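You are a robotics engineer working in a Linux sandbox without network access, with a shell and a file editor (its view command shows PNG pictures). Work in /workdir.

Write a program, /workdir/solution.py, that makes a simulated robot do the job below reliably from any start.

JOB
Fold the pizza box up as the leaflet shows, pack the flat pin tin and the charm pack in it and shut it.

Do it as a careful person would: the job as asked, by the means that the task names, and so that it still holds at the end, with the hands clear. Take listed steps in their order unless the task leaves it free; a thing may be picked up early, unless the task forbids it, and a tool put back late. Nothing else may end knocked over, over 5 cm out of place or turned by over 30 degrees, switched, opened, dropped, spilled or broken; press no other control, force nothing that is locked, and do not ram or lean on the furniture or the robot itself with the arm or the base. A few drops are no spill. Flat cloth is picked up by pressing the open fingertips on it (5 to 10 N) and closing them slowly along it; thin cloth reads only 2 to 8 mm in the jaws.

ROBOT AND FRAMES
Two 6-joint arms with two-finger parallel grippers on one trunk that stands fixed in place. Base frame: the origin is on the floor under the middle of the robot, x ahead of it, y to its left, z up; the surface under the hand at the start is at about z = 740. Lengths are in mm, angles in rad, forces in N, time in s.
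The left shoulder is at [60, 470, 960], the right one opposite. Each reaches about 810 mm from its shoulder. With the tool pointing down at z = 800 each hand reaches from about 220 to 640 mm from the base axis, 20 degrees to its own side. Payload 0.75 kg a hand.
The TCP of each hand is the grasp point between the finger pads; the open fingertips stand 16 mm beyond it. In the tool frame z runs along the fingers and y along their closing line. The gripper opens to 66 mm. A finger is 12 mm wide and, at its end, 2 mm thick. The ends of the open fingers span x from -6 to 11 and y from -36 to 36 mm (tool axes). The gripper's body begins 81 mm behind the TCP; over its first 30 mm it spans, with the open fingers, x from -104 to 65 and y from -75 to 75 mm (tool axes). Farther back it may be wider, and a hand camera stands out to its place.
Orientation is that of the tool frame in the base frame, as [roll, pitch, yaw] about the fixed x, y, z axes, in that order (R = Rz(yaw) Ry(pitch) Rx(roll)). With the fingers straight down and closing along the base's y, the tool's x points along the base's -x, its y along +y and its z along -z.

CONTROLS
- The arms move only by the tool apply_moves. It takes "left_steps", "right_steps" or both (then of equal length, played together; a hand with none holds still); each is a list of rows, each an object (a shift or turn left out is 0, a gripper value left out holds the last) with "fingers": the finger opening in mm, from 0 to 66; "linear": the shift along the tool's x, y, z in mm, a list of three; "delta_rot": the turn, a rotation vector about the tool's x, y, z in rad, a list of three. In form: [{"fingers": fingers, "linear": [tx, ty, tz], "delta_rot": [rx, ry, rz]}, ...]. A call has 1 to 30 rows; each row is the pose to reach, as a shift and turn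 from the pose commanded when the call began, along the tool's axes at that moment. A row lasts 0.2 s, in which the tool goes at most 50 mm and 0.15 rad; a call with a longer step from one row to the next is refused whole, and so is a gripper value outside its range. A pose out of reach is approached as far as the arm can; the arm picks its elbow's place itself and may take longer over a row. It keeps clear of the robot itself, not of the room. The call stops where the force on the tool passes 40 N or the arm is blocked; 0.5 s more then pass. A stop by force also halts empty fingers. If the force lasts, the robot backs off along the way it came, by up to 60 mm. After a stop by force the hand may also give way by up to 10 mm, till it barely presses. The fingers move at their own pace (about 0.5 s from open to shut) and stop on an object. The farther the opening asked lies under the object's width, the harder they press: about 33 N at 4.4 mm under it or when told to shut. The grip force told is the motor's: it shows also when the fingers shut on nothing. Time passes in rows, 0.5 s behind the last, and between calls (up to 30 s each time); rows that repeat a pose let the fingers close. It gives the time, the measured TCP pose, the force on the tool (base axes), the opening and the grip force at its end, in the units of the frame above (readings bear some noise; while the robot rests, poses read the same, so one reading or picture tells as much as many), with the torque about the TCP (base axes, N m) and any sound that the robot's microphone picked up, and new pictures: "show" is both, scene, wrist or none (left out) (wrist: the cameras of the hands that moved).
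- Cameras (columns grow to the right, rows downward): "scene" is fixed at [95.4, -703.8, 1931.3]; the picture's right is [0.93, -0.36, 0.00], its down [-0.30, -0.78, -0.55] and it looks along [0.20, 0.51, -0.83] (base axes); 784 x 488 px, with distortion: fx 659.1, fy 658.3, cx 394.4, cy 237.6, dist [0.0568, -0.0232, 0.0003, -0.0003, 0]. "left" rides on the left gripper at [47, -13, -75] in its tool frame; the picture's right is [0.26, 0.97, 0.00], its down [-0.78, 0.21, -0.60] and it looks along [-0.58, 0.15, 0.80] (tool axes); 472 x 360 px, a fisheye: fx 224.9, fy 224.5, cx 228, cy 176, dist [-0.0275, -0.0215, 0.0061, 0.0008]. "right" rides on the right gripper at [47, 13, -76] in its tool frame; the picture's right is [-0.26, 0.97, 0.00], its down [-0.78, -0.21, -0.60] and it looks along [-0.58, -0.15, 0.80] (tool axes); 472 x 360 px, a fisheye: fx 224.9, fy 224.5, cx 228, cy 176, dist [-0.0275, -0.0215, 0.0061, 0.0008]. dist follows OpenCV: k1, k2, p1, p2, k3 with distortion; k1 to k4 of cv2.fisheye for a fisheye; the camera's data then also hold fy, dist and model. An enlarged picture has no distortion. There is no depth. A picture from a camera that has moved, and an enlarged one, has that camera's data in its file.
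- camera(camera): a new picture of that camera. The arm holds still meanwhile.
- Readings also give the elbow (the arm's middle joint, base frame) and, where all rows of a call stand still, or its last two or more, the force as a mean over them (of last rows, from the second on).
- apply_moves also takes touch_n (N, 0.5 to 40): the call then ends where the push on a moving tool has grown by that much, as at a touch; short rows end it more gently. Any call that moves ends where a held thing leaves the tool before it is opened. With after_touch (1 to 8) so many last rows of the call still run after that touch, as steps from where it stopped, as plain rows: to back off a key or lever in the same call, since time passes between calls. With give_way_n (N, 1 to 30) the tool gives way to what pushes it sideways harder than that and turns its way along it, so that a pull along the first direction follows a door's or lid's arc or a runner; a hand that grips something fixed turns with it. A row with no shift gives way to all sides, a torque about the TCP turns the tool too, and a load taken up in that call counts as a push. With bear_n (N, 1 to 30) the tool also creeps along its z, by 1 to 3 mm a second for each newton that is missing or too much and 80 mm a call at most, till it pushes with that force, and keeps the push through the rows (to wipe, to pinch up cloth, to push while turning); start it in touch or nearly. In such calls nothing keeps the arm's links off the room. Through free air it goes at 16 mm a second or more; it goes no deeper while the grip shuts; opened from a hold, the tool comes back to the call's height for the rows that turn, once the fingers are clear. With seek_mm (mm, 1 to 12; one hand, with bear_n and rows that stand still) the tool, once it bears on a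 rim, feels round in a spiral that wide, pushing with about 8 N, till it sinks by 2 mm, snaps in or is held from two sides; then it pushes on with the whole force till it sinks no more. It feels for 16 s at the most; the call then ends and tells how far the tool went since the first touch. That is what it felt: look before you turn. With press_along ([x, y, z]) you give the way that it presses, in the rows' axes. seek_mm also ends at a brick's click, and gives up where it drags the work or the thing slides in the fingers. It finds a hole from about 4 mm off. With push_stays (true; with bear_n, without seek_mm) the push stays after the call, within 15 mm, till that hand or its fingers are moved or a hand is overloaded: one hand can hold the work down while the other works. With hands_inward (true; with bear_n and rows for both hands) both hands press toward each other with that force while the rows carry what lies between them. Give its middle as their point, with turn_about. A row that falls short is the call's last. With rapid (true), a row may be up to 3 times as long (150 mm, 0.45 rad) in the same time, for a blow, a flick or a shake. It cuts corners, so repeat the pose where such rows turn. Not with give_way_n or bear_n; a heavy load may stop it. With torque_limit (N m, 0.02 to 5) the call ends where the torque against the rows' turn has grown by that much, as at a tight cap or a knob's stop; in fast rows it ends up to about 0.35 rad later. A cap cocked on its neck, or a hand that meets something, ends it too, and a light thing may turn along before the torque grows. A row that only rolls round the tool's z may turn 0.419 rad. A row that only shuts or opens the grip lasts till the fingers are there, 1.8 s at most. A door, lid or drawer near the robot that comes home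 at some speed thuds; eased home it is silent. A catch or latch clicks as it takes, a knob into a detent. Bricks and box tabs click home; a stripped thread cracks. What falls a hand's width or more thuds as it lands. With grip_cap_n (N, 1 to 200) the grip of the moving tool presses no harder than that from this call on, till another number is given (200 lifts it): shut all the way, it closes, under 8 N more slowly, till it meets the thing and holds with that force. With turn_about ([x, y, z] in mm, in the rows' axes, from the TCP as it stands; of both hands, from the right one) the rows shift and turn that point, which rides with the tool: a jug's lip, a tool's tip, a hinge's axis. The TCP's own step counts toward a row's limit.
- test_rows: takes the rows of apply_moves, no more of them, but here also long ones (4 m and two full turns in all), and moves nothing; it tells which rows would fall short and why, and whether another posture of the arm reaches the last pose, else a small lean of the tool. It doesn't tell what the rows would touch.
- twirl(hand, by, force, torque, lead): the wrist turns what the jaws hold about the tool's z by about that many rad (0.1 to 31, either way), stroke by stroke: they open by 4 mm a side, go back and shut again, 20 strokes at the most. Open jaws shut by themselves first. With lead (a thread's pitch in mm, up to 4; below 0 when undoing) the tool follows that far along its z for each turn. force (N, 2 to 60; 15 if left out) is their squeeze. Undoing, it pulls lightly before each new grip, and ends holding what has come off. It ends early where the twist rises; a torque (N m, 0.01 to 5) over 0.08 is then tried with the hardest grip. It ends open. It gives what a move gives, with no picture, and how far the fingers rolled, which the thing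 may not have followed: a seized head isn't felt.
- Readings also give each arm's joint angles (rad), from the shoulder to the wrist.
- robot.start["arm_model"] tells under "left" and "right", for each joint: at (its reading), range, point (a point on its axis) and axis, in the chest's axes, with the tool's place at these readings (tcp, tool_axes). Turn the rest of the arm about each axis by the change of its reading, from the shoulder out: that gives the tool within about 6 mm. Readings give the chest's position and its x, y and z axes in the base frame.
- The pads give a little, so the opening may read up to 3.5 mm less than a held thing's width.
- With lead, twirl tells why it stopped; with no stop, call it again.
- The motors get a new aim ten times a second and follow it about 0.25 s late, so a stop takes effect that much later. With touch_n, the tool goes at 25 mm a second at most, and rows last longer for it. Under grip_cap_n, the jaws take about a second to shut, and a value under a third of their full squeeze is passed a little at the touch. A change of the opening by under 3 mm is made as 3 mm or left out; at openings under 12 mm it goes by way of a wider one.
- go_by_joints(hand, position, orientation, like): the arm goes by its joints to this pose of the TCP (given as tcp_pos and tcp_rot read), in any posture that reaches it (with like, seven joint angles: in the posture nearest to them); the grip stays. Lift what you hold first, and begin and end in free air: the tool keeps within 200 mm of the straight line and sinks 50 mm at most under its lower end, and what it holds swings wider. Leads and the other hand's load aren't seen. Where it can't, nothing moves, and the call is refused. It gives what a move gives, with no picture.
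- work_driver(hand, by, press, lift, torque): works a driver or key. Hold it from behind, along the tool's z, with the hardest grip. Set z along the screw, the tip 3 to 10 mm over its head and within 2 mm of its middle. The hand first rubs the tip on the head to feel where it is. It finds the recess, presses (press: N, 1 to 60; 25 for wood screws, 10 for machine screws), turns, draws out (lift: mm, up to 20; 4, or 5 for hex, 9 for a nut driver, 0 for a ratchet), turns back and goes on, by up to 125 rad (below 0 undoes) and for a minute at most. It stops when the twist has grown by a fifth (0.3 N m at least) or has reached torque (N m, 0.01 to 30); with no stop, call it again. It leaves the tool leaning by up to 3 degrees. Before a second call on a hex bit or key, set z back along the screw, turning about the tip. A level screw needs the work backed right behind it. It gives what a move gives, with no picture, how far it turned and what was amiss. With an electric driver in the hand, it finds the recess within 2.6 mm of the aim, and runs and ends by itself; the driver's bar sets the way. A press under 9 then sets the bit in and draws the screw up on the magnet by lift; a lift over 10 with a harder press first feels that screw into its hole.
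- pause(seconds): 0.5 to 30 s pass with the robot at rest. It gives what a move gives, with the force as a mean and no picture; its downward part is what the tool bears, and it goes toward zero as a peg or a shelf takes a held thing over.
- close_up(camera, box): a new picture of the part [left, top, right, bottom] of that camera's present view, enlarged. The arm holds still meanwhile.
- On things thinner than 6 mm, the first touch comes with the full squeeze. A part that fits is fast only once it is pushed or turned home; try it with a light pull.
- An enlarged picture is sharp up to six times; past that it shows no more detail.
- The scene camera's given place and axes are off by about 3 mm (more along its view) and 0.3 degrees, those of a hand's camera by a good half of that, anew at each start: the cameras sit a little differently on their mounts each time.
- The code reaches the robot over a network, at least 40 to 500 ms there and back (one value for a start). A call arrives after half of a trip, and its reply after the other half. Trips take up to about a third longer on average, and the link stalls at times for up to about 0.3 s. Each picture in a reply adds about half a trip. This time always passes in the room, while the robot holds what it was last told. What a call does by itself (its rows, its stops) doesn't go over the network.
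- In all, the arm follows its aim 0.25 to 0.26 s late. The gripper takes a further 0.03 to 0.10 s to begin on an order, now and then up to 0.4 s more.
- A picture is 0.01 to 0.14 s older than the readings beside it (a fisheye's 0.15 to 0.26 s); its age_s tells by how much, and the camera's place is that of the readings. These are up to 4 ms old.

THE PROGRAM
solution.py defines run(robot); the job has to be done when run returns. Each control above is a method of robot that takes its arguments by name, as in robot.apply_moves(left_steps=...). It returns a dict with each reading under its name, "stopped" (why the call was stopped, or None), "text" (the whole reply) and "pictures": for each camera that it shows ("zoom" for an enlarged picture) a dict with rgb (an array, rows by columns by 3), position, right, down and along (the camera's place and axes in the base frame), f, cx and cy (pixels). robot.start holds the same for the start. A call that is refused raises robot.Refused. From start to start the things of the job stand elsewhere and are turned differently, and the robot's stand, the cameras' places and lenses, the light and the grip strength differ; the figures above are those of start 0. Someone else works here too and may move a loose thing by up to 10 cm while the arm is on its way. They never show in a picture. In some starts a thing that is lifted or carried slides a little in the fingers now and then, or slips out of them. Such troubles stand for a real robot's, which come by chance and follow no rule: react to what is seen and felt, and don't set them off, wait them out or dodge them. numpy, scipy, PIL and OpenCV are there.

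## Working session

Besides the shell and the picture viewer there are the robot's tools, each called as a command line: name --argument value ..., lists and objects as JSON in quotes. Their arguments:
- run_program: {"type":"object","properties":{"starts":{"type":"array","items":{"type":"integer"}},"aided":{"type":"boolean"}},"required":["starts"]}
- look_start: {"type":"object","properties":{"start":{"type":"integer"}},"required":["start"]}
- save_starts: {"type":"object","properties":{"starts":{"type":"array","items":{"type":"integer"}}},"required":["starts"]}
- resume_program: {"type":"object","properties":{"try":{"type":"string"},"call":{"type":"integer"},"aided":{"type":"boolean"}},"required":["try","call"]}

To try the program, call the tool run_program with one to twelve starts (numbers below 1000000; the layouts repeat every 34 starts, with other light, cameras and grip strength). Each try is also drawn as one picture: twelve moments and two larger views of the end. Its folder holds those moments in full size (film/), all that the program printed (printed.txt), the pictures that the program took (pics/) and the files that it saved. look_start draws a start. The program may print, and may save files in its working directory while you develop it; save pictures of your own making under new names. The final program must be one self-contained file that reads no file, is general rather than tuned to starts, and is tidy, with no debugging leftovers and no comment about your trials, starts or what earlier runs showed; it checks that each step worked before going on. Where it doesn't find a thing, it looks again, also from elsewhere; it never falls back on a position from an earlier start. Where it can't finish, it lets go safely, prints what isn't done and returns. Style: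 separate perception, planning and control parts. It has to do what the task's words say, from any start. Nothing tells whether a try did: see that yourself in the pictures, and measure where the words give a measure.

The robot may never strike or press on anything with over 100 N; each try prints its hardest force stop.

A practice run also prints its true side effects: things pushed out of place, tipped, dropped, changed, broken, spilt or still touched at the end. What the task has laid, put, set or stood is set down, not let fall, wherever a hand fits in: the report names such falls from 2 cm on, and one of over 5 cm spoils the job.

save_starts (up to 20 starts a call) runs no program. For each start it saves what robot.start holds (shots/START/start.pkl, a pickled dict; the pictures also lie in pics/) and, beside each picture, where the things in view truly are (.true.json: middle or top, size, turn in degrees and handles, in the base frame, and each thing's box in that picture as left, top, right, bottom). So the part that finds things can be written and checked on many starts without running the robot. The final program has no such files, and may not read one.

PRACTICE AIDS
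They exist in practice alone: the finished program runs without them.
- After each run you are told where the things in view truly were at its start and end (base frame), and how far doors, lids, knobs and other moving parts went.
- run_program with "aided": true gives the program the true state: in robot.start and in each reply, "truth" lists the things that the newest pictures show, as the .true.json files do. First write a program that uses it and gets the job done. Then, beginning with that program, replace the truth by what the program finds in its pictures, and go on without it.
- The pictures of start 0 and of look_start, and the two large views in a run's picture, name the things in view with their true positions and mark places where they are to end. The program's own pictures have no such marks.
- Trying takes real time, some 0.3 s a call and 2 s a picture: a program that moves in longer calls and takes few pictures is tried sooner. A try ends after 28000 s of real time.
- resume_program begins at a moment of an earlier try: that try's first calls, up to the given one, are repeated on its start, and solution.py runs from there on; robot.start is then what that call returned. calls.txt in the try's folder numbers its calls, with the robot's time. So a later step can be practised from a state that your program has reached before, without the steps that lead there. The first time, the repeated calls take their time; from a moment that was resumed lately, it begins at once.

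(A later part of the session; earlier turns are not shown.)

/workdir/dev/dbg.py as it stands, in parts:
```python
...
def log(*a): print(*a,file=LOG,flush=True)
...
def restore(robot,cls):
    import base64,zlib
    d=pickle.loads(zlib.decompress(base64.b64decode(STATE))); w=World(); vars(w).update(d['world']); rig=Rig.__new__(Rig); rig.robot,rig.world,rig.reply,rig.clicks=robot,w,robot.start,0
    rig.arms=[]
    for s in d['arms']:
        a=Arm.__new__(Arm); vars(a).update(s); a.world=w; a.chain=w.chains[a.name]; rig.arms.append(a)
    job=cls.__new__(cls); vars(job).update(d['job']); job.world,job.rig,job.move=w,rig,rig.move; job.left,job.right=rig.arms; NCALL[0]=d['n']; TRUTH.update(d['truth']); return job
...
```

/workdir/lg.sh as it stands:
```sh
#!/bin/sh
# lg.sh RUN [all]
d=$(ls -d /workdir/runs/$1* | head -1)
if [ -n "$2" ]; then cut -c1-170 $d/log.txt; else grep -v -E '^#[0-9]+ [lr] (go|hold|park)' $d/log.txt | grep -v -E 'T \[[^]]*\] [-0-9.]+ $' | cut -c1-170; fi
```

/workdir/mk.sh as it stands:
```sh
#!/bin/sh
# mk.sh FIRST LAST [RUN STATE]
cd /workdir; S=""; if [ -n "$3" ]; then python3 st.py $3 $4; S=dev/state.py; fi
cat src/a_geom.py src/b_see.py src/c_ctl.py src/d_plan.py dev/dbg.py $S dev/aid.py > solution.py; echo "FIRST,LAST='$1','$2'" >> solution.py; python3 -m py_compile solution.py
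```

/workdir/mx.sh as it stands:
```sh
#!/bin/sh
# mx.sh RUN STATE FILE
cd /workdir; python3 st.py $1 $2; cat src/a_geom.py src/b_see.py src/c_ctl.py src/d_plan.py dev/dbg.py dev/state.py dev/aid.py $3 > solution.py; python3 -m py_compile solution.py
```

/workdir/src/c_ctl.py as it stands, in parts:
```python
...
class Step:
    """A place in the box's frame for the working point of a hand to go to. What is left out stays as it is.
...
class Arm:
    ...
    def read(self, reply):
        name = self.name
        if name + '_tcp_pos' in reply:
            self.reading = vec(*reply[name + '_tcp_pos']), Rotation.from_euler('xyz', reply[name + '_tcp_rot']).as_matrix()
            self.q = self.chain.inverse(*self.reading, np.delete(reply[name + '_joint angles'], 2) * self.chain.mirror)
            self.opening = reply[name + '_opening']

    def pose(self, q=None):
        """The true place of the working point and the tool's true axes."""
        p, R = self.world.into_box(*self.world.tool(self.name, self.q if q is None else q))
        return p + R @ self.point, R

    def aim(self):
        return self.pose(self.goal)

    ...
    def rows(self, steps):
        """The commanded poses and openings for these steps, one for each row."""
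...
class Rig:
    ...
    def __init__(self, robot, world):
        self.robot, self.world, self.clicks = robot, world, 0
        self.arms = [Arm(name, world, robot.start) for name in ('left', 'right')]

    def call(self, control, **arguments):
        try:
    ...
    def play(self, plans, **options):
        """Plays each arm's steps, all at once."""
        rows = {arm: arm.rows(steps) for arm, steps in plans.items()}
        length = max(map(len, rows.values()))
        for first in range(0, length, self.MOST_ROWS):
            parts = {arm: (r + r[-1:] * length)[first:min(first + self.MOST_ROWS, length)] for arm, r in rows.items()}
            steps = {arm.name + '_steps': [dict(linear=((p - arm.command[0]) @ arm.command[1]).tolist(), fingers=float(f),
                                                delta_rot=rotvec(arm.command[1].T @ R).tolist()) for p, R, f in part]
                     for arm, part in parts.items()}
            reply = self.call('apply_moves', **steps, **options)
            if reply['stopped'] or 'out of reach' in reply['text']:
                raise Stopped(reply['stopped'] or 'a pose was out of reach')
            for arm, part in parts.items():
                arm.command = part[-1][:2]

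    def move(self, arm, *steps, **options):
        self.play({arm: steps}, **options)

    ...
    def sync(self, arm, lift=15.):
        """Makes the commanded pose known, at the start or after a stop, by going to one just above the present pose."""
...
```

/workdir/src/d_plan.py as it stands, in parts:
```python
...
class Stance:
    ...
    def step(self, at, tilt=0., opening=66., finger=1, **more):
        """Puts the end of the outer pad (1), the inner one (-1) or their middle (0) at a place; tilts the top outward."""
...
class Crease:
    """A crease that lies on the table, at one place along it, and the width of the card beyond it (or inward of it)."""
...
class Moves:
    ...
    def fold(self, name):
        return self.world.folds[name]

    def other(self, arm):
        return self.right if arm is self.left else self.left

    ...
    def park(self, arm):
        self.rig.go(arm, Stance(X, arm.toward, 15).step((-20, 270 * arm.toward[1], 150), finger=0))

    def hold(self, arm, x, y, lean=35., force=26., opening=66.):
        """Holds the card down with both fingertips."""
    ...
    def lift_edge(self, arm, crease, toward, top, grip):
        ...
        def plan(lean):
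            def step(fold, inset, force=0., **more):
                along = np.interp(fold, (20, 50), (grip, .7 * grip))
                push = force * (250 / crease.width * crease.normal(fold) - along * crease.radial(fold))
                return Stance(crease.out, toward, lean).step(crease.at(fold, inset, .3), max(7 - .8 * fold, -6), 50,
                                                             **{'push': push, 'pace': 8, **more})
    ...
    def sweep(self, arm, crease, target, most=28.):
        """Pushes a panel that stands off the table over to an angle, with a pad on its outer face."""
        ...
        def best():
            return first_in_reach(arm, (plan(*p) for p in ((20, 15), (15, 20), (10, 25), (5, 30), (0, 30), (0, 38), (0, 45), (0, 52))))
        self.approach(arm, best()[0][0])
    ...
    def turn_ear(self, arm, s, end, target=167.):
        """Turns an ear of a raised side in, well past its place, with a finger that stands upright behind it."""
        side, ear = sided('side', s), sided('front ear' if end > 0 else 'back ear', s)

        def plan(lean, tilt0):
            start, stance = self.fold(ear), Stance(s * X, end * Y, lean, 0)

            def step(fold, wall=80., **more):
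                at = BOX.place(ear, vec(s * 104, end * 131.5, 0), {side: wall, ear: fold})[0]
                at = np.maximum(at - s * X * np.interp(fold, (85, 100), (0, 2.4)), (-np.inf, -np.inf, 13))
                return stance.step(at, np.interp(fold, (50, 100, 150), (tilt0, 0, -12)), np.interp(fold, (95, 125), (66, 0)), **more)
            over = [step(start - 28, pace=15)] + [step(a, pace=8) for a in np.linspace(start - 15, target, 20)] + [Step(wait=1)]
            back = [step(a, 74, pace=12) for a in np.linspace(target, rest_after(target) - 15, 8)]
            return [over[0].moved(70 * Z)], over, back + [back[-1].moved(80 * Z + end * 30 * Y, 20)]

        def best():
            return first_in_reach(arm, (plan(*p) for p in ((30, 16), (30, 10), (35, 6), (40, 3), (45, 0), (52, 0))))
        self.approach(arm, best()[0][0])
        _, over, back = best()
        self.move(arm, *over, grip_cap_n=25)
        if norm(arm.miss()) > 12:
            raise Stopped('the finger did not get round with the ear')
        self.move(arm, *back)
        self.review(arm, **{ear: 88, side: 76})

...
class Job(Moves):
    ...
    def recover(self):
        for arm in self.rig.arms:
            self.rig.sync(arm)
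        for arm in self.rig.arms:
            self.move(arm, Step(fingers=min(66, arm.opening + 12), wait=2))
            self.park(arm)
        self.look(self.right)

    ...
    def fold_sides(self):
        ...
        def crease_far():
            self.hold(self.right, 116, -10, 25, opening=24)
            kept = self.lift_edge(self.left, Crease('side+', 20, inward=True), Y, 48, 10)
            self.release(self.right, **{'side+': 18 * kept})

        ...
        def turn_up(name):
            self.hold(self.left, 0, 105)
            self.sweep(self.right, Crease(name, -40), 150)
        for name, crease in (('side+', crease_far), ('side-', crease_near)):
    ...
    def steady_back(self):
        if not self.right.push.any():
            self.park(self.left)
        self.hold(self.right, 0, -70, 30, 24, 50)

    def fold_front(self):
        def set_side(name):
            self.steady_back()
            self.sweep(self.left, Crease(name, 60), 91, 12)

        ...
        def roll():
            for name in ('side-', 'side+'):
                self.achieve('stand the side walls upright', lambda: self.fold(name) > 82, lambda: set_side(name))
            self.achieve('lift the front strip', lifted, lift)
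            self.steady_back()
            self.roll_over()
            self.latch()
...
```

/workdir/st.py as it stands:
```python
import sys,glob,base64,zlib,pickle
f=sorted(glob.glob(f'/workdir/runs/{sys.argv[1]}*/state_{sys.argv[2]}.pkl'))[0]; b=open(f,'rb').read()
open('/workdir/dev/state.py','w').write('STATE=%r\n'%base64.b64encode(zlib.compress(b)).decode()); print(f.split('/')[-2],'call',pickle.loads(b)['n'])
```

```bash
cd /workdir && cat dev/f4.py dev/e17.py dev/e11.py dev/e12.py dev/e13.py dev/e14.py | cut -c1-260
```

```text
def front_lift(rig,arm,top=60,x=-10,lean_=8):
    w=rig.world; o,B=w.box()
    def step(y,z,t,g,**k):
        R,flip=fingers_frame(B,Y,t,lean_,-X); return Step(o+B@vec(x,y,z),R,point=tip(flip,g,10),fingers=g,**k)
    assert rig.move(arm,step(203,70,8,40),step(203,10,8,40,pace=15),step(203,2,8,40,pace=4),step(203,.3,8,40,pace=4),Step(push=-3*Z),tag='down')
    w.feel(arm.name,arm.q,arm.point,TABLE+.3)
    assert rig.move(arm,step(200,.3,8,40,push=-6*B@Y),step(199,1,8,40,push=-12*B@Y+2*Z,wait=2),tag='bite')
    arc=[]
    for a in np.arange(4,top+1,4):
        u=vec(0,np.cos(rad(a)),np.sin(rad(a))); r=53.3
        arc.append(step(145.5+r*u[1],1+r*u[2],8,40,pace=3,push=B@(-12*u+3*np.cross(X,u))))
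    for part in (arc[:6],arc[6:]):
        assert rig.move(arm,*part,tag='arc'); rig.call('camera',camera=arm.name)
    p=arm.aim()[0]; assert rig.move(arm,Step(p+B@vec(0,25,10),pace=6,push=0*Z),Step(p+B@vec(0,50,20)))
def roll_over(rig,arm,x=-10,lean_=8):
    w=rig.world; o,B=w.box(); h=deg([w.angles[n] for n in ('front wall','wall top','inner wall')])
    def step(h1,h2,h3,off=(0,0),grip=0,**k):
        P,t=BOX.poses(dict(zip(('front wall','wall top','inner wall'),rad([h1,h2,h3]))))['inner wall']; a=h1+h2+h3
        tilt=np.interp(a,(180,225,255,268),(35,22,6,0))
        p=P@vec(x,183,-1.2)+t if a>77 else P@vec(x,200,-1.2)+t-17*vec(0,np.sin(rad(13)),np.cos(rad(13)))
        p=p+(0,*off); p[1]+=1.2; p[2]=max(p[2],4); g=np.clip((np.interp(a,(240,268),(101,98))-p[1])/np.cos(rad(tilt)),0,66) if h1>=90 else 0
        k.setdefault('push',B@P@Z*np.interp(a,(110,180,240,265),(0,8,8,0)))
        R,flip=fingers_frame(B,Y,tilt,lean_,-X); return Step(o+B@p,R,point=tip(-flip,g,5),fingers=max(g-grip,0),**k)
    assert rig.move(arm,step(*h,off=(20,50)),step(*h,off=(20,0),pace=15),step(*h,off=(5,0),pace=10),tag='under',grip_cap_n=25)
    up=[step(a,h[1]+6,h[2]+6,pace=8) for a in np.linspace(h[0],90,18)]
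    for part in (up,):
        assert rig.move(arm,*part,tag='up'); rig.call('camera',camera=arm.name)
    over=[step(90,h[1]+6+(84-h[1])*k,h[2]+6+(84-h[2])*k,pace=6) for k in np.linspace(0,1,25)]
    ok=rig.move(arm,*over[:18],tag='over') and rig.move(arm,*over[18:],tag='over'); rig.call('camera',camera=arm.name)
    keep(rig,'over')
def latch(rig,arm):
    p=arm.aim()[0]
    rig.move(arm,Step(fingers=0,wait=3),tag='squeeze',grip_cap_n=33); rig.call('camera',camera=arm.name)
    for F in (8,16):
        rig.move(arm,Step(push=-F*Z,wait=2),tag=f'down{F}'); rig.call('camera',camera=arm.name)
    rig.move(arm,Step(push=0*Z))
    assert rig.move(arm,Step(fingers=20,wait=2)); rig.call('camera',camera=arm.name); assert rig.move(arm,Step(p+70*Z,pace=12))
def press_top(rig,arm,x=0):
    o,B=rig.world.box(); R,flip=fingers_frame(B,X,0,15,Y); p=o+B@vec(x,91.5,52)
    assert rig.move(arm,Step(p+40*Z,R,point=vec(8,0,15.6),fingers=50),Step(p+8*Z,pace=10),Step(p+3*Z,pace=3),tag='top')
    for F in (8,15,22,29):
        rig.move(arm,Step(p,push=-F*Z,wait=1),tag=f'F{F}'); rig.call('camera',camera=arm.name)
    rig.move(arm,Step(push=0*Z),Step(p+50*Z,pace=10))
def run(robot):
    rig=restore(robot); L,R=rig.arms; w=rig.world; o,B=w.box()
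    rig.sync(L); hold(rig,L,(0,120),N=22)
    for n in ('side+','side-'): sweep(rig,R,n,-40,150); sense(rig,R)
    for s in (1,-1): ear(rig,R,s,-1,168); sense(rig,R,L)
    release(rig,L,vec(0,80,0)); hold(rig,R,(0,-75),N=22)
    for s in (1,-1): ear(rig,L,s,1,166); sense(rig,L,R)
    for n in ('side-','side+'): sweep(rig,L,n,60,91); sense(rig,L)
    keep(rig,'ears')
    rig.move(R,Step(push=R.push+6*B@Y))
    front_lift(rig,L); sense(rig,L,R)
    keep(rig,'lifted')
    assert deg(w.angles['wall top']+w.angles['inner wall'])>6
    roll_over(rig,L); sense(rig,L,R)
    keep(rig,'front')
def run(robot):
    rig=restore(robot); L,R=rig.arms; w=rig.world; o,B=w.box()
    rig.move(L,Step(vec(300,300,950),frame(-Z,Y)))
    out=-X; hinge=o+(-91.5,-60,0); W=49.5
    def P(u,z): return hinge+out*u+Z*z
    def jaws(I,O,gap=None,**k):
        c=unit(O-I); A=frame(-Z-c*np.dot(-Z,c),c); g=norm(O-I) if gap is None else gap
        return Step(I,A,point=vec(5,-g/2,15.6),**k)
    I=P(-12,3); O=P(53.8,-1)
    rig.move(R,jaws(I+60*Z,O+60*Z,66),jaws(I+10*Z,O+10*Z,66,pace=10)); look(rig,R)
    rig.move(R,jaws(I,O,66,pace=4),Step(push=-26*Z),tag='down'); look(rig,R,learn=False)
    I=P(-11,3)
    rig.move(R,jaws(I,P(W,-.5),fingers=0,wait=5),grip_cap_n=20,tag='squeeze'); look(rig,R,learn=False)
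    def E(a,r=W,b=1.5): a=rad(a); return P(r*np.cos(a)+b*np.sin(a),1.5+r*np.sin(a)-b*np.cos(a))
    for a in (5,10,20,30,40,50):
        rig.move(R,jaws(I,E(a),pace=6),tag=f'lift {a}'); look(rig,R,learn=False)
    keep(rig,'s50')
def run(robot):
    rig=restore(robot); L,R=rig.arms; w=rig.world
    rig.move(L,Step(vec(300,300,950),frame(-Z,Y)))
    drag(rig,R,(400,-100)); sense(rig,R); keep(rig,'placed')
    for name in ('side+','side-'):
        for i in range(3):
            fold_pass(rig,R,name,-30,133); sense(rig,R)
        keep(rig,name)
def run(robot):
    rig=restore(robot); L,R=rig.arms; w=rig.world
    for name in ('side+','side-'): fold(rig,R,name,-50,133,66)
    keep(rig,'sides')
def run(robot):
    rig=restore(robot); L,R=rig.arms; w=rig.world; o,B=w.box()
    rig.move(R,Step(R.aim()[0]+vec(40,-120,50)))
    hold(rig,L,(0,120))
    for s in (1,-1): ear(rig,R,s,-1); sense(rig,R,L)
    release(rig,L,vec(0,80,0)); hold(rig,R,(0,-75))
    for s in (1,-1): ear(rig,L,s,1); sense(rig,L,R)
    keep(rig,'ears')
```

```bash
cd /workdir && python3 - <<'EOF'
s=open('src/d_plan.py').read()
s=s.replace("Crease('side+', 20, inward=True), Y, 48, 10)","Crease('side+', 20, inward=True), Y, 48, 14)")
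s=s.replace("along = np.interp(fold, (20, 50), (grip, .7 * grip))","along = np.interp(fold, (25, 70), (grip, .7 * grip))")
s=s.replace("self.sweep(self.right, Crease(name, -40), 150)","self.sweep(self.right, Crease(name, -40), 162)")
s=s.replace("def step(fold, wall=80., **more):","def step(fold, wall=86., **more):").replace("back = [step(a, 74, pace=12)","back = [step(a, 82, pace=12)").replace("side: 76}","side: 82}")
s=s.replace("lambda: self.fold(name) > 82, lambda: set_side(name))","lambda: self.fold(name) > 76, lambda: set_side(name))")
open('src/d_plan.py','w').write(s)
EOF
./mk.sh fold_sides finish 061 place1 && python3 dev/dry.py 405,-105 405,-45 | tail -5
```

```text
061_start22 call 31
{'rows': 2108.0, ('park', 'left'): 1.41, ('drag', 'right'): 1.63, ('hold', 'right'): 1.13, ('lift_edge', 'left'): 0.88, ('lift_edge', 'right'): 1.17, ('release', 'right'): 1.13, ('hold', 'left'): 0.96, ('sweep', 'right'): 0.75, ('tip_base', 'right'): 1.21, ('release', 'left'): 1.14, ('turn_ear', 'right'): 1.41, ('turn_ear', 'left'): 0.85, ('roll_over', 'left'): 0.86, ('latch', 'left'): 0.78, ('latch', 'right'): 1.69, ('press_wall', 'left'): 0.89, ('twist', 'right'): 1.29, ('raise_lid', 'right'): 1.96, ('pack', 'left'): 0.79, ('lower_lid', 'left'): 1.82, ('lower_lid', 'right'): 1.78, ('tuck_flap', 'left'): 1.09, ('tuck_flap', 'right'): 1.65}
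```

resume_program --try "061_start22" --call 31 --aided true

```text
start 22: the program ran to its end; ended at 301 s after 132 calls; force stops 1, the hardest at 40 N; side effects: none; picture: runs/072_start22/film.png
truly, at the start (base frame, mm): pizza box middle [440.0, -40.0, 741.0], turned -180.0 degrees; flat pin tin middle [493.0, 300.0, 756.0], turned -125.0 degrees; pizza box inside top [440.0, -42.0, 743.0], turned -180.0 degrees; charm pack middle [574.0, 252.0, 756.0], turned -116.0 degrees; pizza box inner wall middle [440.0, 136.0, 741.0], turned to 0.0 degrees (shut 90.0, open 0.0); notions board middle [533.0, 276.0, 744.0], turned -121.0 degrees; pizza box wall top middle [440.0, 109.0, 741.0], turned to -0.0 degrees (shut 90.0, open 0.0); pizza box right side middle [324.0, -40.0, 741.0], turned to 0.0 degrees (shut 90.0, open 0.0); pizza box right back ear middle [324.0, -161.0, 741.0], turned to 0.0 degrees (shut 90.0, open 0.0); pizza box front wall middle [440.0, 81.0, 741.0], turned to -0.0 degrees (shut 90.0, open 0.0); pizza box back wall middle [440.0, -162.0, 741.0], turned to -0.0 degrees (shut 90.0, open 0.0); pizza box right front ear middle [324.0, 82.0, 741.0], turned to -0.0 degrees (shut 90.0, open 0.0); pizza box left front ear middle [556.0, 82.0, 741.0], turned to -0.0 degrees (shut 90.0, open 0.0); pizza box right lid wing middle [334.0, -281.0, 741.0], turned to 0.0 degrees (shut 90.0, open 0.0); pizza box lid middle [440.0, -278.0, 741.0], turned to 0.0 degrees (shut 90.0, open 0.0); pizza box left side middle [556.0, -40.0, 741.0], turned to 0.0 degrees (shut 90.0, open 0.0)
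truly, at the end (base frame, mm): pizza box middle [448.0, -101.0, 742.0], turned 175.0 degrees; flat pin tin middle [493.0, 300.0, 756.0], turned -125.0 degrees; pizza box inside top [448.0, -103.0, 743.0], turned 175.0 degrees; charm pack middle [574.0, 252.0, 756.0], turned -116.0 degrees; pizza box lid middle [428.0, -338.0, 742.0], turned to -1.0 degrees (shut 90.0, open 0.0); pizza box inner wall middle [462.0, 75.0, 742.0], turned to 0.0 degrees (shut 90.0, open 0.0); pizza box lid flap middle [419.0, -449.0, 742.0], turned to 0.1 degrees (shut 90.0, open 0.0); pizza box right lid wing middle [322.0, -332.0, 742.0], turned to 1.4 degrees (shut 90.0, open 0.0); pizza box wall top middle [460.0, 48.0, 742.0], turned to 0.0 degrees (shut 90.0, open 0.0); pizza box left lid wing middle [534.0, -350.0, 742.0], turned to 1.4 degrees (shut 90.0, open 0.0); notions board middle [533.0, 276.0, 744.0], turned -121.0 degrees; pizza box right front ear middle [354.0, 29.0, 763.0], turned to -1.3 degrees (shut 90.0, open 0.0); pizza box front wall middle [458.0, 20.0, 742.0], turned to -0.0 degrees (shut 90.0, open 0.0); pizza box right back ear middle [357.0, -200.0, 775.0], turned to 63.5 degrees (shut 90.0, open 0.0); pizza box back wall middle [438.0, -222.0, 742.0], turned to 0.8 degrees (shut 90.0, open 0.0); pizza box left back ear middle [506.0, -210.0, 766.0], turned to 67.2 degrees (shut 90.0, open 0.0)
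truly, parts that move: pizza box inner wall turns from 90 (shut) to 0 (open) degrees: 0 at the start, 0 to 0 on the way, 0 at the end; pizza box wall top turns from 90 (shut) to 0 (open) degrees: -0 at the start, -0 to -0 on the way, 0 at the end; pizza box right side turns from 90 (shut) to 0 (open) degrees: 0 at the start, -0.2 to 141 on the way, 60.5 at the end; pizza box right back ear turns from 90 (shut) to 0 (open) degrees: 0 at the start, -10.5 to 154.4 on the way, 63.5 at the end; pizza box front wall turns from 90 (shut) to 0 (open) degrees: -0 at the start, -0 to 2.5 on the way, -0 at the end; pizza box back wall turns from 90 (shut) to 0 (open) degrees: -0 at the start, -0 to 15.2 on the way, 0.8 at the end; pizza box right front ear turns from 90 (shut) to 0 (open) degrees: -0 at the start, -10.3 to 0.9 on the way, -1.3 at the end; pizza box left front ear turns from 90 (shut) to 0 (open) degrees: -0 at the start, -39.9 to 0.1 on the way, -24.9 at the end
fold the side walls up: stopped in row 11 (right hand): the force on the tool passed its limit at 40 N (the readings are from after the stop); the commanded pose is now the measured one
turn the ears in: no posture reaches the place
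turn the ears in: no posture reaches the place
turn the ears in: no posture reaches the place
turn the ears in: no posture reaches the place
e('turn the ears in', lambda: self.fold(sided(name, s)) > 80, lambda: turn_in(s, end))
    ~~~~~~~~~~~~^^^^^^^^^^^^^^^^^^^^^^^^^^^^^^^^^^^^^^^^^^^^^^^^^^^^^^^^^^^^^^^^^^^^^^^^^^^^^^^^^^^^^
  File "solution.py", line 1057, in achieve
    raise Unfinished(what)
<run_path>.Unfinished: turn the ears in
```

```bash
cd /workdir && ./lg.sh 072 | head -170; cat runs/072*/printed.txt | head -5
```

```text
===== fold_sides
#39 l lift_edge [-145.   20.    0.] err [ 0.7 -0.2  0.1] F [-3.  8.  9.] o 50.4
#40 l lift_edge [-140.   20.    0.] err [1.8 0.9 0.4] F [-19.  19.  10.] o 52.6
#40 r lift_edge [115. -11.   3.] err [-0.6  0.7 -0.2] F [-2. -4. 25.] o 23.6
#42 l lift_edge [-64.  20. 173.] err [ 0.4  2.5 -3.1] F [-21.  19.   3.] o 52.2
#43 l lift_edge [-162.   20.  105.] err [-0.5 -0.4  1.4] F [ 5. -9. -6.] o 49.9
#43 r lift_edge [115. -11.   3.] err [-0.6  0.8 -0.2] F [-13.  -7.  27.] o 23.6
#44 r release [115. -11.  93.] err [1.  1.9 3.5] F [-2. -0. -7.] o 23.6
  #46 T [ 412.2 -102.9] -1.7 side+=10.1
#55 r sweep [ 52. -40.  16.] err [4.4 1.6 9.6] F [11.  2. 18.] o 66.0
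#56 r insist [ 52. -40.  16.] err [3.2 1.7 8. ] F [ 8. -1. 25.] o 66.0
#57 r insist [ 51. -40.  16.] err [2.2 1.7 6.4] F [14.  3. 29.] o 66.0
#58 r insist [ 51. -40.  16.] err [1.1 1.8 4.8] F [ 6.  1. 28.] o 66.0
#59 r sweep [111. -40. 103.] err [0.5 0.7 2.7] F [-2. -0. -7.] o 66.0
  #61 T [ 409.  -104.3] -3.0 side+=89.9 front ear+=-25.0 back ear+=-25.3
#69 r tip_base [ 92. -30.  27.] err [ 0.7 -0.3 -0.8] F [-1. -0.  2.] o 2.1
#70 r tip_base [ 90. -30.  37.] err [ 0.8 -2.3  0.5] F [-16.  -9.   3.] o 1.9
#71 r tip_base [ 90. -30. 107.] err [ 1.9 -1.1  1.6] F [-3. -1. -7.] o 43.6
#72 l release [-117.   12.   93.] err [-1.2 -1.4  2.3] F [-1.  1. -6.] o 23.6
  #74 T [ 409.3 -108.4] -3.3 side-=11.6 side+=84.4
  !#83 stopped in row 11 (right hand): the force on the tool passed its limit | row 11 (right hand): the force on the tool passed its limit at 40 N (the readings are from
#83 r sweep [-52. -40.  16.] err [-4.3  1.5 10.9] F [5. 4. 5.] o 66.0
#86 l recover [  4. 108.   4.] err [-0.2  0.2 -0.1] F [ 4. -5. -1.] o 66.0
#88 r recover [-62. -42.  28.] err [-0.1 -0.4 -0.1] F [ 2.  1. -2.] o 65.8
  #91 T [ 436.6 -110.4] -2.5 side-=133.7
== state fold_sides at call 91 clock 182.1
===== fold_ears
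  #94 T [ 440.8 -110.3] -2.7 side-=77.2
#100 r turn_ear [ 80. -57.  15.] err [-2.4  0.1 -1.2] F [-13.  -6.   4.] o 0.0
#101 r turn_ear [  57. -133.   99.] err [-1.1 -1.4 -1. ] F [ 3.  2. -6.] o 66.0
  #103 T [ 441.1 -110.4] -3.0 side+=79.8 back ear+=85.6
#108 r turn_ear [-80. -57.  15.] err [ 1.8 -0.8 -0.7] F [ 8.  4. -9.] o 0.0
#109 r turn_ear [ -57. -133.   99.] err [-0.8 -0.5  0.5] F [ 2.  2. -7.] o 66.0
  #111 T [ 441.1 -110.4] -2.8 side-=60.7 side+=81.4 back ear-=81.5
#119 l recover [-24. 272. 155.] err [-0.1  0.1 -0. ] F [-8.  6. -3.] o 66.0
#121 r recover [ -2. -73.   3.] err [-0.6 -0.4  1.8] F [ 6.  3. -3.] o 61.8
  #124 T [ 441.6 -103.4] -4.0 side+=88.0 back ear-=69.6 back ear+=55.4
  #128 T [ 441.7 -103.2] -4.0 back ear+=67.1
#132 l recover [-24. 272. 153.] err [ 0.1 -0.1  0.3] F [-8.  5. -3.] o 66.0
#134 r recover [ -3. -71.   4.] err [-0.9 -0.6  0.1] F [ 4.  3. -4.] o 62.1
  #137 T [ 443.9 -100.4] -4.8 back ear-=63.6
#145 l recover [-24. 271. 153.] err [-0.   0.1  0. ] F [-8.  5. -4.] o 66.0
#147 r recover [ -3. -70.   3.] err [-1.4 -0.7  0.9] F [ 0.  0. -3.] o 62.1
#158 l recover [-24. 273. 153.] err [-0.   0.1  0. ] F [-8.  5. -3.] o 66.0
#160 r recover [ -2. -70.   4.] err [-0.9 -0.4  0.2] F [ 2.  1. -2.] o 61.8
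Traceback (most recent call last):
  File "solution.py", line 1269, in run
    log('=====',name); getattr(job,name)(); keep(job,name)
                       ~~~~~~~~~~~~~~~~~^^
  File "solution.py", line 1101, in fold_ears
    self.achieve('turn the ears in', lambda: self.fold(sided(name, s)) > 80, lambda: turn_in(s, end))
    ~~~~~~~~~~~~^^^^^^^^^^^^^^^^^^^^^^^^^^^^^^^^^^^^^^^^^^^^^^^^^^^^^^^^^^^^^^^^^^^^^^^^^^^^^^^^^^^^^
  File "solution.py", line 1057, in achieve
    raise Unfinished(what)
<run_path>.Unfinished: turn the ears in

fold the side walls up: stopped in row 11 (right hand): the force on the tool passed its limit at 40 N (the readings are from after the stop); the commanded pose is now the measured one
turn the ears in: no posture reaches the place
turn the ears in: no posture reaches the place
turn the ears in: no posture reaches the place
turn the ears in: no posture reaches the place
```

```bash
cd /workdir && python3 - <<'EOF'
s=open('src/d_plan.py').read()
s=s.replace("self.sweep(self.right, Crease(name, -40), 162)","self.sweep(self.right, Crease(name, -30), 152)")
s=s.replace("self.hold(self.left, 0, 105)","self.steady_front()")
s=s.replace("def step(fold, wall=86., **more):","def step(fold, wall=82., **more):").replace("back = [step(a, 82, pace=12)","back = [step(a, 77, pace=12)").replace("side: 82}","side: 77}")
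s=s.replace("((20, 15), (15, 20), (10, 25),","((13, 15), (13, 20), (10, 25),")
s=s.replace("""        self.hold(self.right, 0, -70, 30, 24, 50)
""","""        self.hold(self.right, 0, -66, 30, 26, 20)

    def steady_front(self):
        self.hold(self.left, 0, 105, 35, 26, 20)
""")
s=s.replace("lambda: self.fold(name) > 76, lambda: set_side(name))","lambda: self.fold(name) > 79, lambda: set_side(name))")
s=s.replace("self.sweep(self.left, Crease(name, 60), 91, 12)","self.sweep(self.left, Crease(name, 60), 91, 0)")
s=s.replace("""        for arm in self.rig.arms:
            self.rig.sync(arm)
        for arm in self.rig.arms:
            self.move(arm, Step(fingers=min(66, arm.opening + 12), wait=2))
            self.park(arm)
""","""        for arm in (self.rig.last, self.other(self.rig.last)):
            self.rig.sync(arm, 4)
            self.move(arm, Step(fingers=min(66, arm.opening + 8), wait=2))
            self.park(arm)
""")
open('src/d_plan.py','w').write(s)
s=open('src/c_ctl.py').read()
s=s.replace("        length = max(map(len, rows.values()))\n","        length, self.last = max(map(len, rows.values())), next(iter(plans))\n")
s=s.replace("""for name in ('left', 'right')]
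""","""for name in ('left', 'right')]
        self.last = self.arms[0]
""")
open('src/c_ctl.py','w').write(s)
EOF
./mk.sh fold_sides finish 061 place1 && python3 dev/dry.py 405,-105 405,-45 | tail -5
```

```text
061_start22 call 31
{'rows': 2141.0, ('park', 'left'): 1.41, ('drag', 'right'): 1.63, ('hold', 'right'): 1.13, ('lift_edge', 'left'): 0.88, ('lift_edge', 'right'): 1.17, ('release', 'right'): 1.13, ('hold', 'left'): 0.96, ('sweep', 'right'): 0.76, ('tip_base', 'right'): 1.2, ('release', 'left'): 1.14, ('turn_ear', 'right'): 1.4, ('turn_ear', 'left'): 0.84, ('sweep', 'left'): 0.75, ('roll_over', 'left'): 0.86, ('latch', 'left'): 0.78, ('latch', 'right'): 1.69, ('press_wall', 'left'): 0.89, ('twist', 'right'): 1.29, ('raise_lid', 'right'): 1.96, ('pack', 'left'): 0.79, ('lower_lid', 'left'): 1.82, ('lower_lid', 'right'): 1.78, ('tuck_flap', 'left'): 1.09, ('tuck_flap', 'right'): 1.65}
```

resume_program --try "061_start22" --call 31 --aided true

```text
start 22: the program ran to its end; ended at 388 s after 156 calls; force stops 0; side effects: swap box inner is still touched; picture: runs/073_start22/film.png
truly, at the start (base frame, mm): pizza box middle [440.0, -40.0, 741.0], turned -180.0 degrees; flat pin tin middle [493.0, 300.0, 756.0], turned -125.0 degrees; pizza box inside top [440.0, -42.0, 743.0], turned -180.0 degrees; charm pack middle [574.0, 252.0, 756.0], turned -116.0 degrees; pizza box inner wall middle [440.0, 136.0, 741.0], turned to 0.0 degrees (shut 90.0, open 0.0); notions board middle [533.0, 276.0, 744.0], turned -121.0 degrees; pizza box wall top middle [440.0, 109.0, 741.0], turned to -0.0 degrees (shut 90.0, open 0.0); pizza box right side middle [324.0, -40.0, 741.0], turned to 0.0 degrees (shut 90.0, open 0.0); pizza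 box right back ear middle [324.0, -161.0, 741.0], turned to 0.0 degrees (shut 90.0, open 0.0); pizza box front wall middle [440.0, 81.0, 741.0], turned to -0.0 degrees (shut 90.0, open 0.0); pizza box back wall middle [440.0, -162.0, 741.0], turned to -0.0 degrees (shut 90.0, open 0.0); pizza box right front ear middle [324.0, 82.0, 741.0], turned to -0.0 degrees (shut 90.0, open 0.0); pizza box left front ear middle [556.0, 82.0, 741.0], turned to -0.0 degrees (shut 90.0, open 0.0); pizza box right lid wing middle [334.0, -281.0, 741.0], turned to 0.0 degrees (shut 90.0, open 0.0); pizza box lid middle [440.0, -278.0, 741.0], turned to 0.0 degrees (shut 90.0, open 0.0); pizza box left side middle [556.0, -40.0, 741.0], turned to 0.0 degrees (shut 90.0, open 0.0)
truly, at the end (base frame, mm): pizza box middle [408.0, -77.0, 741.0], turned 177.0 degrees; flat pin tin middle [493.0, 300.0, 756.0], turned -125.0 degrees; pizza box inside top [408.0, -79.0, 743.0], turned 177.0 degrees; charm pack middle [574.0, 252.0, 756.0], turned -116.0 degrees; pizza box inner wall middle [412.0, -3.0, 776.0], turned to 49.9 degrees (shut 90.0, open 0.0); pizza box front wall middle [413.0, 21.0, 766.0], turned to 86.6 degrees (shut 90.0, open 0.0); pizza box wall top middle [413.0, 19.0, 791.0], turned to 84.2 degrees (shut 90.0, open 0.0); pizza box right front ear middle [350.0, 20.0, 766.0], turned to 89.4 degrees (shut 90.0, open 0.0); pizza box right side middle [316.0, -72.0, 766.0], turned to 89.3 degrees (shut 90.0, open 0.0); pizza box left side middle [499.0, -82.0, 766.0], turned to 89.3 degrees (shut 90.0, open 0.0); pizza box right back ear middle [338.0, -169.0, 766.0], turned to 85.2 degrees (shut 90.0, open 0.0); pizza box left back ear middle [467.0, -175.0, 766.0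], turned to 86.7 degrees (shut 90.0, open 0.0); pizza box back wall middle [401.0, -198.0, 742.0], turned to 0.7 degrees (shut 90.0, open 0.0); pizza box lid middle [395.0, -314.0, 742.0], turned to -0.9 degrees (shut 90.0, open 0.0); pizza box right lid wing middle [289.0, -312.0, 742.0], turned to 1.3 degrees (shut 90.0, open 0.0); pizza box left lid wing middle [501.0, -323.0, 742.0], turned to 1.3 degrees (shut 90.0, open 0.0)
truly, parts that move: pizza box inner wall turns from 90 (shut) to 0 (open) degrees: 0 at the start, -0.1 to 49.9 on the way, 49.9 at the end; pizza box wall top turns from 90 (shut) to 0 (open) degrees: -0 at the start, -0.3 to 90.5 on the way, 84.2 at the end; pizza box right side turns from 90 (shut) to 0 (open) degrees: 0 at the start, -0.1 to 147.7 on the way, 89.3 at the end; pizza box right back ear turns from 90 (shut) to 0 (open) degrees: 0 at the start, -25.7 to 160.7 on the way, 85.2 at the end; pizza box front wall turns from 90 (shut) to 0 (open) degrees: -0 at the start, -0 to 90.5 on the way, 86.6 at the end; pizza box back wall turns from 90 (shut) to 0 (open) degrees: -0 at the start, -0 to 15.4 on the way, 0.7 at the end; pizza box right front ear turns from 90 (shut) to 0 (open) degrees: -0 at the start, -25.4 to 163.1 on the way, 89.4 at the end; pizza box left front ear turns from 90 (shut) to 0 (open) degrees: -0 at the start, -24.8 to 163.4 on the way, 89.4 at the end
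fold the front wall and latch it: stopped in row 20 (left hand): the held thing left the tool; the commanded pose is now the measured one
fold the front wall and latch it: a pose was out of reach
ution.py", line 1183, in call
    r=_call(self,control,**kw); NCALL[0]+=1; note(r); self.reply=r; CLOCK[0]=r.get('clock',CLOCK[0])
  File "solution.py", line 600, in call
    raise Stopped(f'a call was refused: {refusal}')
<run_path>.Stopped: a call was refused: it found no way there; nothing moved
```

```bash
cd /workdir && ./lg.sh 073 | tail -n +9 | head -170; cat runs/073*/printed.txt | head -5
```

```text
  #46 T [ 411.7 -102.9] -2.1 side+=10.1
#55 r sweep [ 55. -30.  23.] err [1.2 2.7 4.1] F [14.  5. 11.] o 66.0
#56 r insist [ 55. -30.  23.] err [0.1 2.9 2.9] F [14.  3. 14.] o 66.0
#57 r insist [ 55. -30.  23.] err [-0.5  3.   2. ] F [13.  5. 14.] o 66.0
#58 r insist [ 55. -30.  23.] err [-1.2  2.9  1. ] F [ 9. -0. 16.] o 66.0
#59 r sweep [111. -30. 103.] err [0.4 0.3 2.6] F [-2. -0. -7.] o 66.0
  #61 T [ 407.2 -104.5] -3.8 side+=85.8 front ear+=-10.1 back ear+=-10.3
#69 r tip_base [ 93. -30.  27.] err [ 0.1  0.2 -1.7] F [8. 4. 8.] o 1.9
#70 r tip_base [ 92. -30.  37.] err [-0.2 -1.  -1. ] F [-16.  -9.   2.] o 1.9
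#71 r tip_base [ 92. -30. 107.] err [2.  0.2 3. ] F [-2. -2. -8.] o 43.6
#72 l release [-117.   11.   93.] err [-1.3 -1.3  2.8] F [-1.  2. -7.] o 24.0
  #74 T [ 405.9 -105.2] -4.0 side-=11.1
#83 r sweep [-55. -30.  23.] err [-0.   1.6  4.3] F [-18. -11.  19.] o 66.0
#84 r insist [-55. -30.  23.] err [1.4 1.5 2.4] F [-17. -10.  18.] o 66.0
#85 r insist [-55. -30.  23.] err [2.1 1.5 1.1] F [-14.  -6.  17.] o 66.0
#86 r sweep [-111.  -30.  103.] err [1.3 0.5 2.1] F [-0. -1. -8.] o 65.5
  #88 T [ 410.3 -104.8] -2.5 side-=85.2 front ear-=-10.5 back ear-=-10.8
== state fold_sides at call 88 clock 175.4
===== fold_ears
#93 r turn_ear [ 81. -57.  15.] err [0.1 2.4 0.6] F [-12.  -6.   4.] o 0.0
#94 r turn_ear [  58. -133.  102.] err [-1.6 -0.5 -1.3] F [-2.  0. -6.] o 66.0
  #96 T [ 410.1 -104.9] -2.8 side+=76.4 back ear+=87.2
#101 r turn_ear [-81. -57.  15.] err [1.6 1.  0.8] F [11.  6. -8.] o 0.0
#102 r turn_ear [ -58. -133.  102.] err [-1.1  0.2  0.4] F [ 1.  1. -7.] o 66.0
  #104 T [ 410.2 -105.1] -2.5 side-=75.5 back ear-=85.6
#114 l turn_ear [81. 57. 15.] err [-1.2 -0.1 -0.9] F [-17.  16.   5.] o 0.0
#115 l turn_ear [ 58. 133. 102.] err [ 0.4 -0.2  2.2] F [ 12. -10.  -5.] o 66.0
  #117 T [ 410.8 -104.3] -2.5 side+=78.9 front ear+=89.3
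#122 l turn_ear [-81.  57.  15.] err [ 1.5  0.  -0. ] F [ 8. -9. -6.] o 0.0
#123 l turn_ear [-58. 133. 102.] err [-0.7 -0.3 -0.1] F [ 10. -11.  -5.] o 66.0
  #125 T [ 410.8 -104.1] -2.5 front ear-=86.6
== state fold_ears at call 125 clock 252.5
===== fold_front
#129 l sweep [-92.  60.  39.] err [ 1.6  1.5 -0.1] F [-18.  21.   4.] o 66.0
#130 l sweep [-111.   60.  103.] err [-0.1  0.2  2.6] F [ 1.  0. -7.] o 66.0
  #132 T [ 410.9 -104.3] -2.5 side-=85.6
#136 l sweep [92. 60. 39.] err [-2.7 -3.7  0.6] F [ 20. -15.  -8.] o 66.0
#137 l sweep [111.  60. 103.] err [ 1.1 -1.2  4.7] F [ 13. -11.  -5.] o 66.0
  #139 T [ 409.5 -102.9] -1.7 side+=86.3
#143 l lift_edge [-10. 204.   0.] err [-1.1  0.6  0.5] F [ 0. -3. 14.] o 50.9
#144 l lift_edge [-10. 199.   0.] err [ 0.1 -1.9  0.2] F [-3. 10. 10.] o 52.9
#144 r lift_edge [ -0. -68.   3.] err [ 1.5  1.9 -0.6] F [-7. -7. 25.] o 19.6
#145 l lift_edge [-10. 170.  73.] err [ -8.1 -10.7  -2.7] F [-11.  18.   0.] o 49.9
#146 l lift_edge [-10. 221.  93.] err [-0.8  1.2 -0.9] F [ 10. -14.  -3.] o 49.9
#146 r lift_edge [ -0. -68.   3.] err [ 1.8  1.9 -0.5] F [-4. -3. 25.] o 19.6
#152 l lift_edge [-10. 204.   0.] err [ 0.5  1.1 -0. ] F [ 2. -4. 10.] o 50.2
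#153 l lift_edge [-10. 199.   0.] err [ 0.3 -1.7  0.3] F [ 1.  6. 10.] o 52.9
#153 r lift_edge [ -1. -68.   3.] err [ 1.8  1.6 -0.5] F [-6. -8. 24.] o 19.6
#154 l lift_edge [-10. 170.  73.] err [ 0.1 -3.6 -0.4] F [-9. 21.  2.] o 51.0
#155 l lift_edge [-10. 221.  93.] err [-0.6  1.1 -0.8] F [ 10. -12.  -5.] o 49.9
#155 r lift_edge [ -1. -68.   3.] err [ 2.1  1.6 -0.4] F [-4. -3. 25.] o 19.6
  #157 T [ 410.6 -103.5] -1.8 front wall=13.4
#162 l roll_over [-10.  92.  88.] err [ 1.9 -0.2  1. ] F [-9. 12.  3.] o 10.8
  !#163 stopped in row 20 (left hand): the held thing left the tool; the comma | stopped in row 20 (left hand): the held thing left the tool; the commanded pose is now th
#163 l roll_over [-10.  88.  20.] err [ 2.2 -5.1  8.2] F [ 6. -8.  2.] o 34.4
#165 l recover [-8. 83. 28.] err [-0.4  0.4 -0.2] F [-8. 10.  4.] o 43.0
#168 r recover [  1. -67.   3.] err [-0.8 -0.1  0.1] F [-2. -1.  3.] o 27.3
  #171 T [ 409.8 -106.1] -1.8 front wall=48.9 wall top=49.1 inner wall=24.3
#180 l roll_over [-10.  62.  60.] err [ -4.1 -14.6  22.6] F [  8. -19.  10.] o 44.1
#181 l roll_over [-10.  88.  20.] err [ -2.5 -16.4  31. ] F [-14.  16.  19.] o 9.8
#182 l latch [-13.  72.  49.] err [ 0.2  0.8 -0.7] F [-13.  22.   4.] o 0.0
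#184 r latch [-76.  90.  53.] err [ 1.4  1.5 -0.1] F [ -6. -16.  27.] o 0.0
#185 r latch [-76.  90.  53.] err [1.9 1.7 0. ] F [ -6. -10.  32.] o 0.0
#185 l latch [-13.  72.  42.] err [ 0.6 -0.   2.5] F [ 3. -3. 20.] o 0.0
  !#186  | right hand out of reach, approached as far as the arm can: row 9 (row 9: the arm would meet the other arm; short by 8.0 mm and 0.0 rad)
#186 r latch [-116.  -70.  143.] err [ 37.8 160.5 -87.8] F [ 4. 12. -8.] o 0.0
#186 l latch [-13.  72.  42.] err [ -8.3   5.2 -24.6] F [-2.  5.  5.] o 0.0
Traceback (most recent call last):
  File "solution.py", line 1053, in achieve
    action()
    ~~~~~~^^
  File "solution.py", line 1130, in roll
    self.latch()
    ~~~~~~~~~~^^
  File "solution.py", line 905, in latch
    self.rig.play({right: [Step(push=self.NO_PUSH), press.moved(vec(-20, 0, 30), 10), press.moved(vec(-40, -160, 90))],
    ~~~~~~~~~~~~~^^^^^^^^^^^^^^^^^^^^^^^^^^^^^^^^^^^^^^^^^^^^^^^^^^^^^^^^^^^^^^^^^^^^^^^^^^^^^^^^^^^^^^^^^^^^^^^^^^^^^^
  File "solution.py", line 1191, in play
    try: _play(self,plans,**kw)
         ~~~~~^^^^^^^^^^^^^^^^^
  File "solution.py", line 617, in play
    raise Stopped(reply['stopped'] or 'a pose was out of reach')
<run_path>.Stopped: a pose was out of reach

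During handling of the above exception, another exception occurred:

Traceback (most recent call last):
  File "solution.py", line 598, in call
    reply = getattr(self.robot, control)(**arguments)
Refused: it found no way there; nothing moved

During handling of the above exception, another exception occurred:

Traceback (most recent call last):
  File "solution.py", line 1272, in run
    log('=====',name); getattr(job,name)(); keep(job,name)
                       ~~~~~~~~~~~~~~~~~^^
  File "solution.py", line 1131, in fold_front
    self.achieve('fold the front wall and latch it', lambda: self.fold('front wall') > 80 and self.fold('wall top') > 70, roll)
    ~~~~~~~~~~~~^^^^^^^^^^^^^^^^^^^^^^^^^^^^^^^^^^^^^^^^^^^^^^^^^^^^^^^^^^^^^^^^^^^^^^^^^^^^^^^^^^^^^^^^^^^^^^^^^^^^^^^^^^^^^^^
  File "solution.py", line 1056, in achieve
    self.recover()
    ~~~~~~~~~~~~^^
  File "solution.py", line 1062, in recover
    self.rig.sync(arm, 4)
    ~~~~~~~~~~~~~^^^^^^^^
  File "solution.py", line 648, in sync
    self.call('go_by_joints', hand=arm.name, position=p.tolist(), like=np.insert(arm.q * arm.chain.mirror, 2, 0).tolist(),
    ~~~~~~~~~^^^^^^^^^^^^^^^^^^^^^^^^^^^^^^^^^^^^^^^^^^^^^^^^^^^^^^^^^^^^^^^^^^^^^^^^^^^^^^^^^^^^^^^^^^^^^^^^^^^^^^^^^^^^^
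  File "solution.py", line 1183, in call
    r=_call(self,control,**kw); NCALL[0]+=1; note(r); self.reply=r; CLOCK[0]=r.get('clock',CLOCK[0])
  File "solution.py", line 600, in call
    raise Stopped(f'a call was refused: {refusal}')
<run_path>.Stopped: a call was refused: it found no way there; nothing moved

fold the front wall and latch it: stopped in row 20 (left hand): the held thing left the tool; the commanded pose is now the measured one
fold the front wall and latch it: a pose was out of reach
ution.py", line 1183, in call
    r=_call(self,control,**kw); NCALL[0]+=1; note(r); self.reply=r; CLOCK[0]=r.get('clock',CLOCK[0])
  File "solution.py", line 600, in call
```

```bash
cd /workdir && cat > dev/x4.py <<'EOF'
def run(robot):
    job=restore(robot,Aided); rig=job.rig
    log(robot.start['text'][:1500])
    for a in rig.arms:
        a.read(robot.start); a.command,a.goal,a.push=a.reading,a.q,np.zeros(3); a.fingers=a.opening; log(a.name,a.pose()[0])
    rig.call('pause',seconds=1)
    for a in rig.arms: log(a.name,a.pose()[0])
    for a in rig.arms:
        p=a.aim()[0]; job.move(a,Step(p+70*Z,pace=15)); job.move(a,Step(p+60*Z,pace=5)); job.move(a,Step(p+90*Z,pace=15))
        rig.sync(a,0); job.move(a,Step(p+60*Z,pace=5)); job.move(a,Step(p+90*Z,pace=15))
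EOF
./mx.sh 073 fold_ears dev/x4.py
```

```text
073_start22 call 125
```

resume_program --try "073_start22" --call 163 --aided true

```text
start 22: the program ran to its end; ended at 354 s after 13 calls; force stops 0; side effects: none; picture: runs/074_start22/film.png
truly, at the start (base frame, mm): pizza box middle [440.0, -40.0, 741.0], turned -180.0 degrees; flat pin tin middle [493.0, 300.0, 756.0], turned -125.0 degrees; pizza box inside top [440.0, -42.0, 743.0], turned -180.0 degrees; charm pack middle [574.0, 252.0, 756.0], turned -116.0 degrees; pizza box inner wall middle [440.0, 136.0, 741.0], turned to 0.0 degrees (shut 90.0, open 0.0); notions board middle [533.0, 276.0, 744.0], turned -121.0 degrees; pizza box wall top middle [440.0, 109.0, 741.0], turned to -0.0 degrees (shut 90.0, open 0.0); pizza box right side middle [324.0, -40.0, 741.0], turned to 0.0 degrees (shut 90.0, open 0.0); pizza box right back ear middle [324.0, -161.0, 741.0], turned to 0.0 degrees (shut 90.0, open 0.0); pizza box front wall middle [440.0, 81.0, 741.0], turned to -0.0 degrees (shut 90.0, open 0.0); pizza box back wall middle [440.0, -162.0, 741.0], turned to -0.0 degrees (shut 90.0, open 0.0); pizza box right front ear middle [324.0, 82.0, 741.0], turned to -0.0 degrees (shut 90.0, open 0.0); pizza box left front ear middle [556.0, 82.0, 741.0], turned to -0.0 degrees (shut 90.0, open 0.0); pizza box right lid wing middle [334.0, -281.0, 741.0], turned to 0.0 degrees (shut 90.0, open 0.0); pizza box lid middle [440.0, -278.0, 741.0], turned to 0.0 degrees (shut 90.0, open 0.0); pizza box left side middle [556.0, -40.0, 741.0], turned to 0.0 degrees (shut 90.0, open 0.0)
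truly, at the end (base frame, mm): pizza box middle [412.0, -106.0, 741.0], turned 178.0 degrees; flat pin tin middle [493.0, 300.0, 756.0], turned -125.0 degrees; pizza box inside top [412.0, -108.0, 743.0], turned 178.0 degrees; charm pack middle [574.0, 252.0, 756.0], turned -116.0 degrees; pizza box inner wall middle [416.0, 9.0, 805.0], turned to 24.4 degrees (shut 90.0, open 0.0); pizza box wall top middle [416.0, 22.0, 782.0], turned to 49.6 degrees (shut 90.0, open 0.0); pizza box left back ear middle [474.0, -203.0, 768.0], turned to 87.0 degrees (shut 90.0, open 0.0); pizza box right back ear middle [343.0, -199.0, 768.0], turned to 85.5 degrees (shut 90.0, open 0.0); pizza box front wall middle [416.0, 7.0, 760.0], turned to 48.8 degrees (shut 90.0, open 0.0); pizza box right front ear middle [351.0, -9.0, 768.0], turned to 86.6 degrees (shut 90.0, open 0.0); pizza box back wall middle [408.0, -227.0, 742.0], turned to 0.7 degrees (shut 90.0, open 0.0); pizza box left front ear middle [479.0, -15.0, 768.0], turned to 89.0 degrees (shut 90.0, open 0.0); pizza box left side middle [505.0, -109.0, 766.0], turned to 86.3 degrees (shut 90.0, open 0.0); pizza box right side middle [319.0, -103.0, 766.0], turned to 85.6 degrees (shut 90.0, open 0.0); pizza box lid middle [404.0, -343.0, 742.0], turned to -0.8 degrees (shut 90.0, open 0.0); pizza box left lid wing middle [510.0, -350.0, 742.0], turned to 1.4 degrees (shut 90.0, open 0.0)
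truly, parts that move: pizza box inner wall turns from 90 (shut) to 0 (open) degrees: 0 at the start, -0.1 to 47.3 on the way, 24.4 at the end; pizza box wall top turns from 90 (shut) to 0 (open) degrees: -0 at the start, -0.3 to 90.5 on the way, 49.6 at the end; pizza box right side turns from 90 (shut) to 0 (open) degrees: 0 at the start, -0.1 to 147.7 on the way, 85.6 at the end; pizza box right back ear turns from 90 (shut) to 0 (open) degrees: 0 at the start, -25.7 to 160.7 on the way, 85.5 at the end; pizza box front wall turns from 90 (shut) to 0 (open) degrees: -0 at the start, -0 to 90.5 on the way, 48.8 at the end; pizza box back wall turns from 90 (shut) to 0 (open) degrees: -0 at the start, -0 to 15.4 on the way, 0.7 at the end; pizza box right front ear turns from 90 (shut) to 0 (open) degrees: -0 at the start, -25.4 to 163.1 on the way, 86.6 at the end; pizza box left front ear turns from 90 (shut) to 0 (open) degrees: -0 at the start, -24.8 to 163.4 on the way, 89 at the end
```

```bash
cd /workdir && ./lg.sh 074 a | grep -v -E "joint|elbow|chest|torque|rot"
```

```text
clock: 332.2
left_tcp_pos: [404.7, -15.4, 779.0]
left_wrist_force: [5.2, -7.2, 1.7]
left_opening: 34.4
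left_grasp_force: 1.4
right_tcp_pos: [410.7, -169.8, 762.3]
right_wrist_force: [-3.6, -2.1, 2.8]
right_opening: 19.6
right_grasp_force: 0.4
stopped in row 20 (left hand): the held thing left the tool; the commanded pose is now the measured one
left [-3.9 57.6 38.9]
right [  2.  -65.6   3.1]
left [-3.8 57.5 38.9]
right [  2.1 -65.6   3.1]
#127 l run [ -4.  58. 109.] err [ 2.6 -1.9 16.2] F [-2.  1. -7.] o 34.0
#128 l run [-4. 58. 99.] err [ 4.7 -3.3 16.2] F [ 1. -3.  3.] o 34.0
#129 l run [ -4.  58. 129.] err [ 2.2 -1.4 16.1] F [-0.  0. -7.] o 34.0
#131 l run [-4. 58. 99.] err [ 0.7 -0.3  0.4] F [ 3. -1.  6.] o 34.0
#132 l run [ -4.  58. 129.] err [-0.2  0.1  1.3] F [ 1.  2. -7.] o 34.0
#133 r run [  2. -66.  73.] err [3.9 2.9 9.4] F [-2. -1. -8.] o 19.6
#134 r run [  2. -66.  63.] err [4.9 3.2 8.4] F [4. 1. 4.] o 19.6
#135 r run [  2. -66.  93.] err [3.  2.4 9.8] F [-2. -0. -8.] o 19.6
#137 r run [  2. -66.  63.] err [1.6 0.8 0.2] F [4. 1. 5.] o 19.6
#138 r run [  2. -66.  93.] err [1.8 0.5 2.2] F [-1. -0. -8.] o 19.6
```

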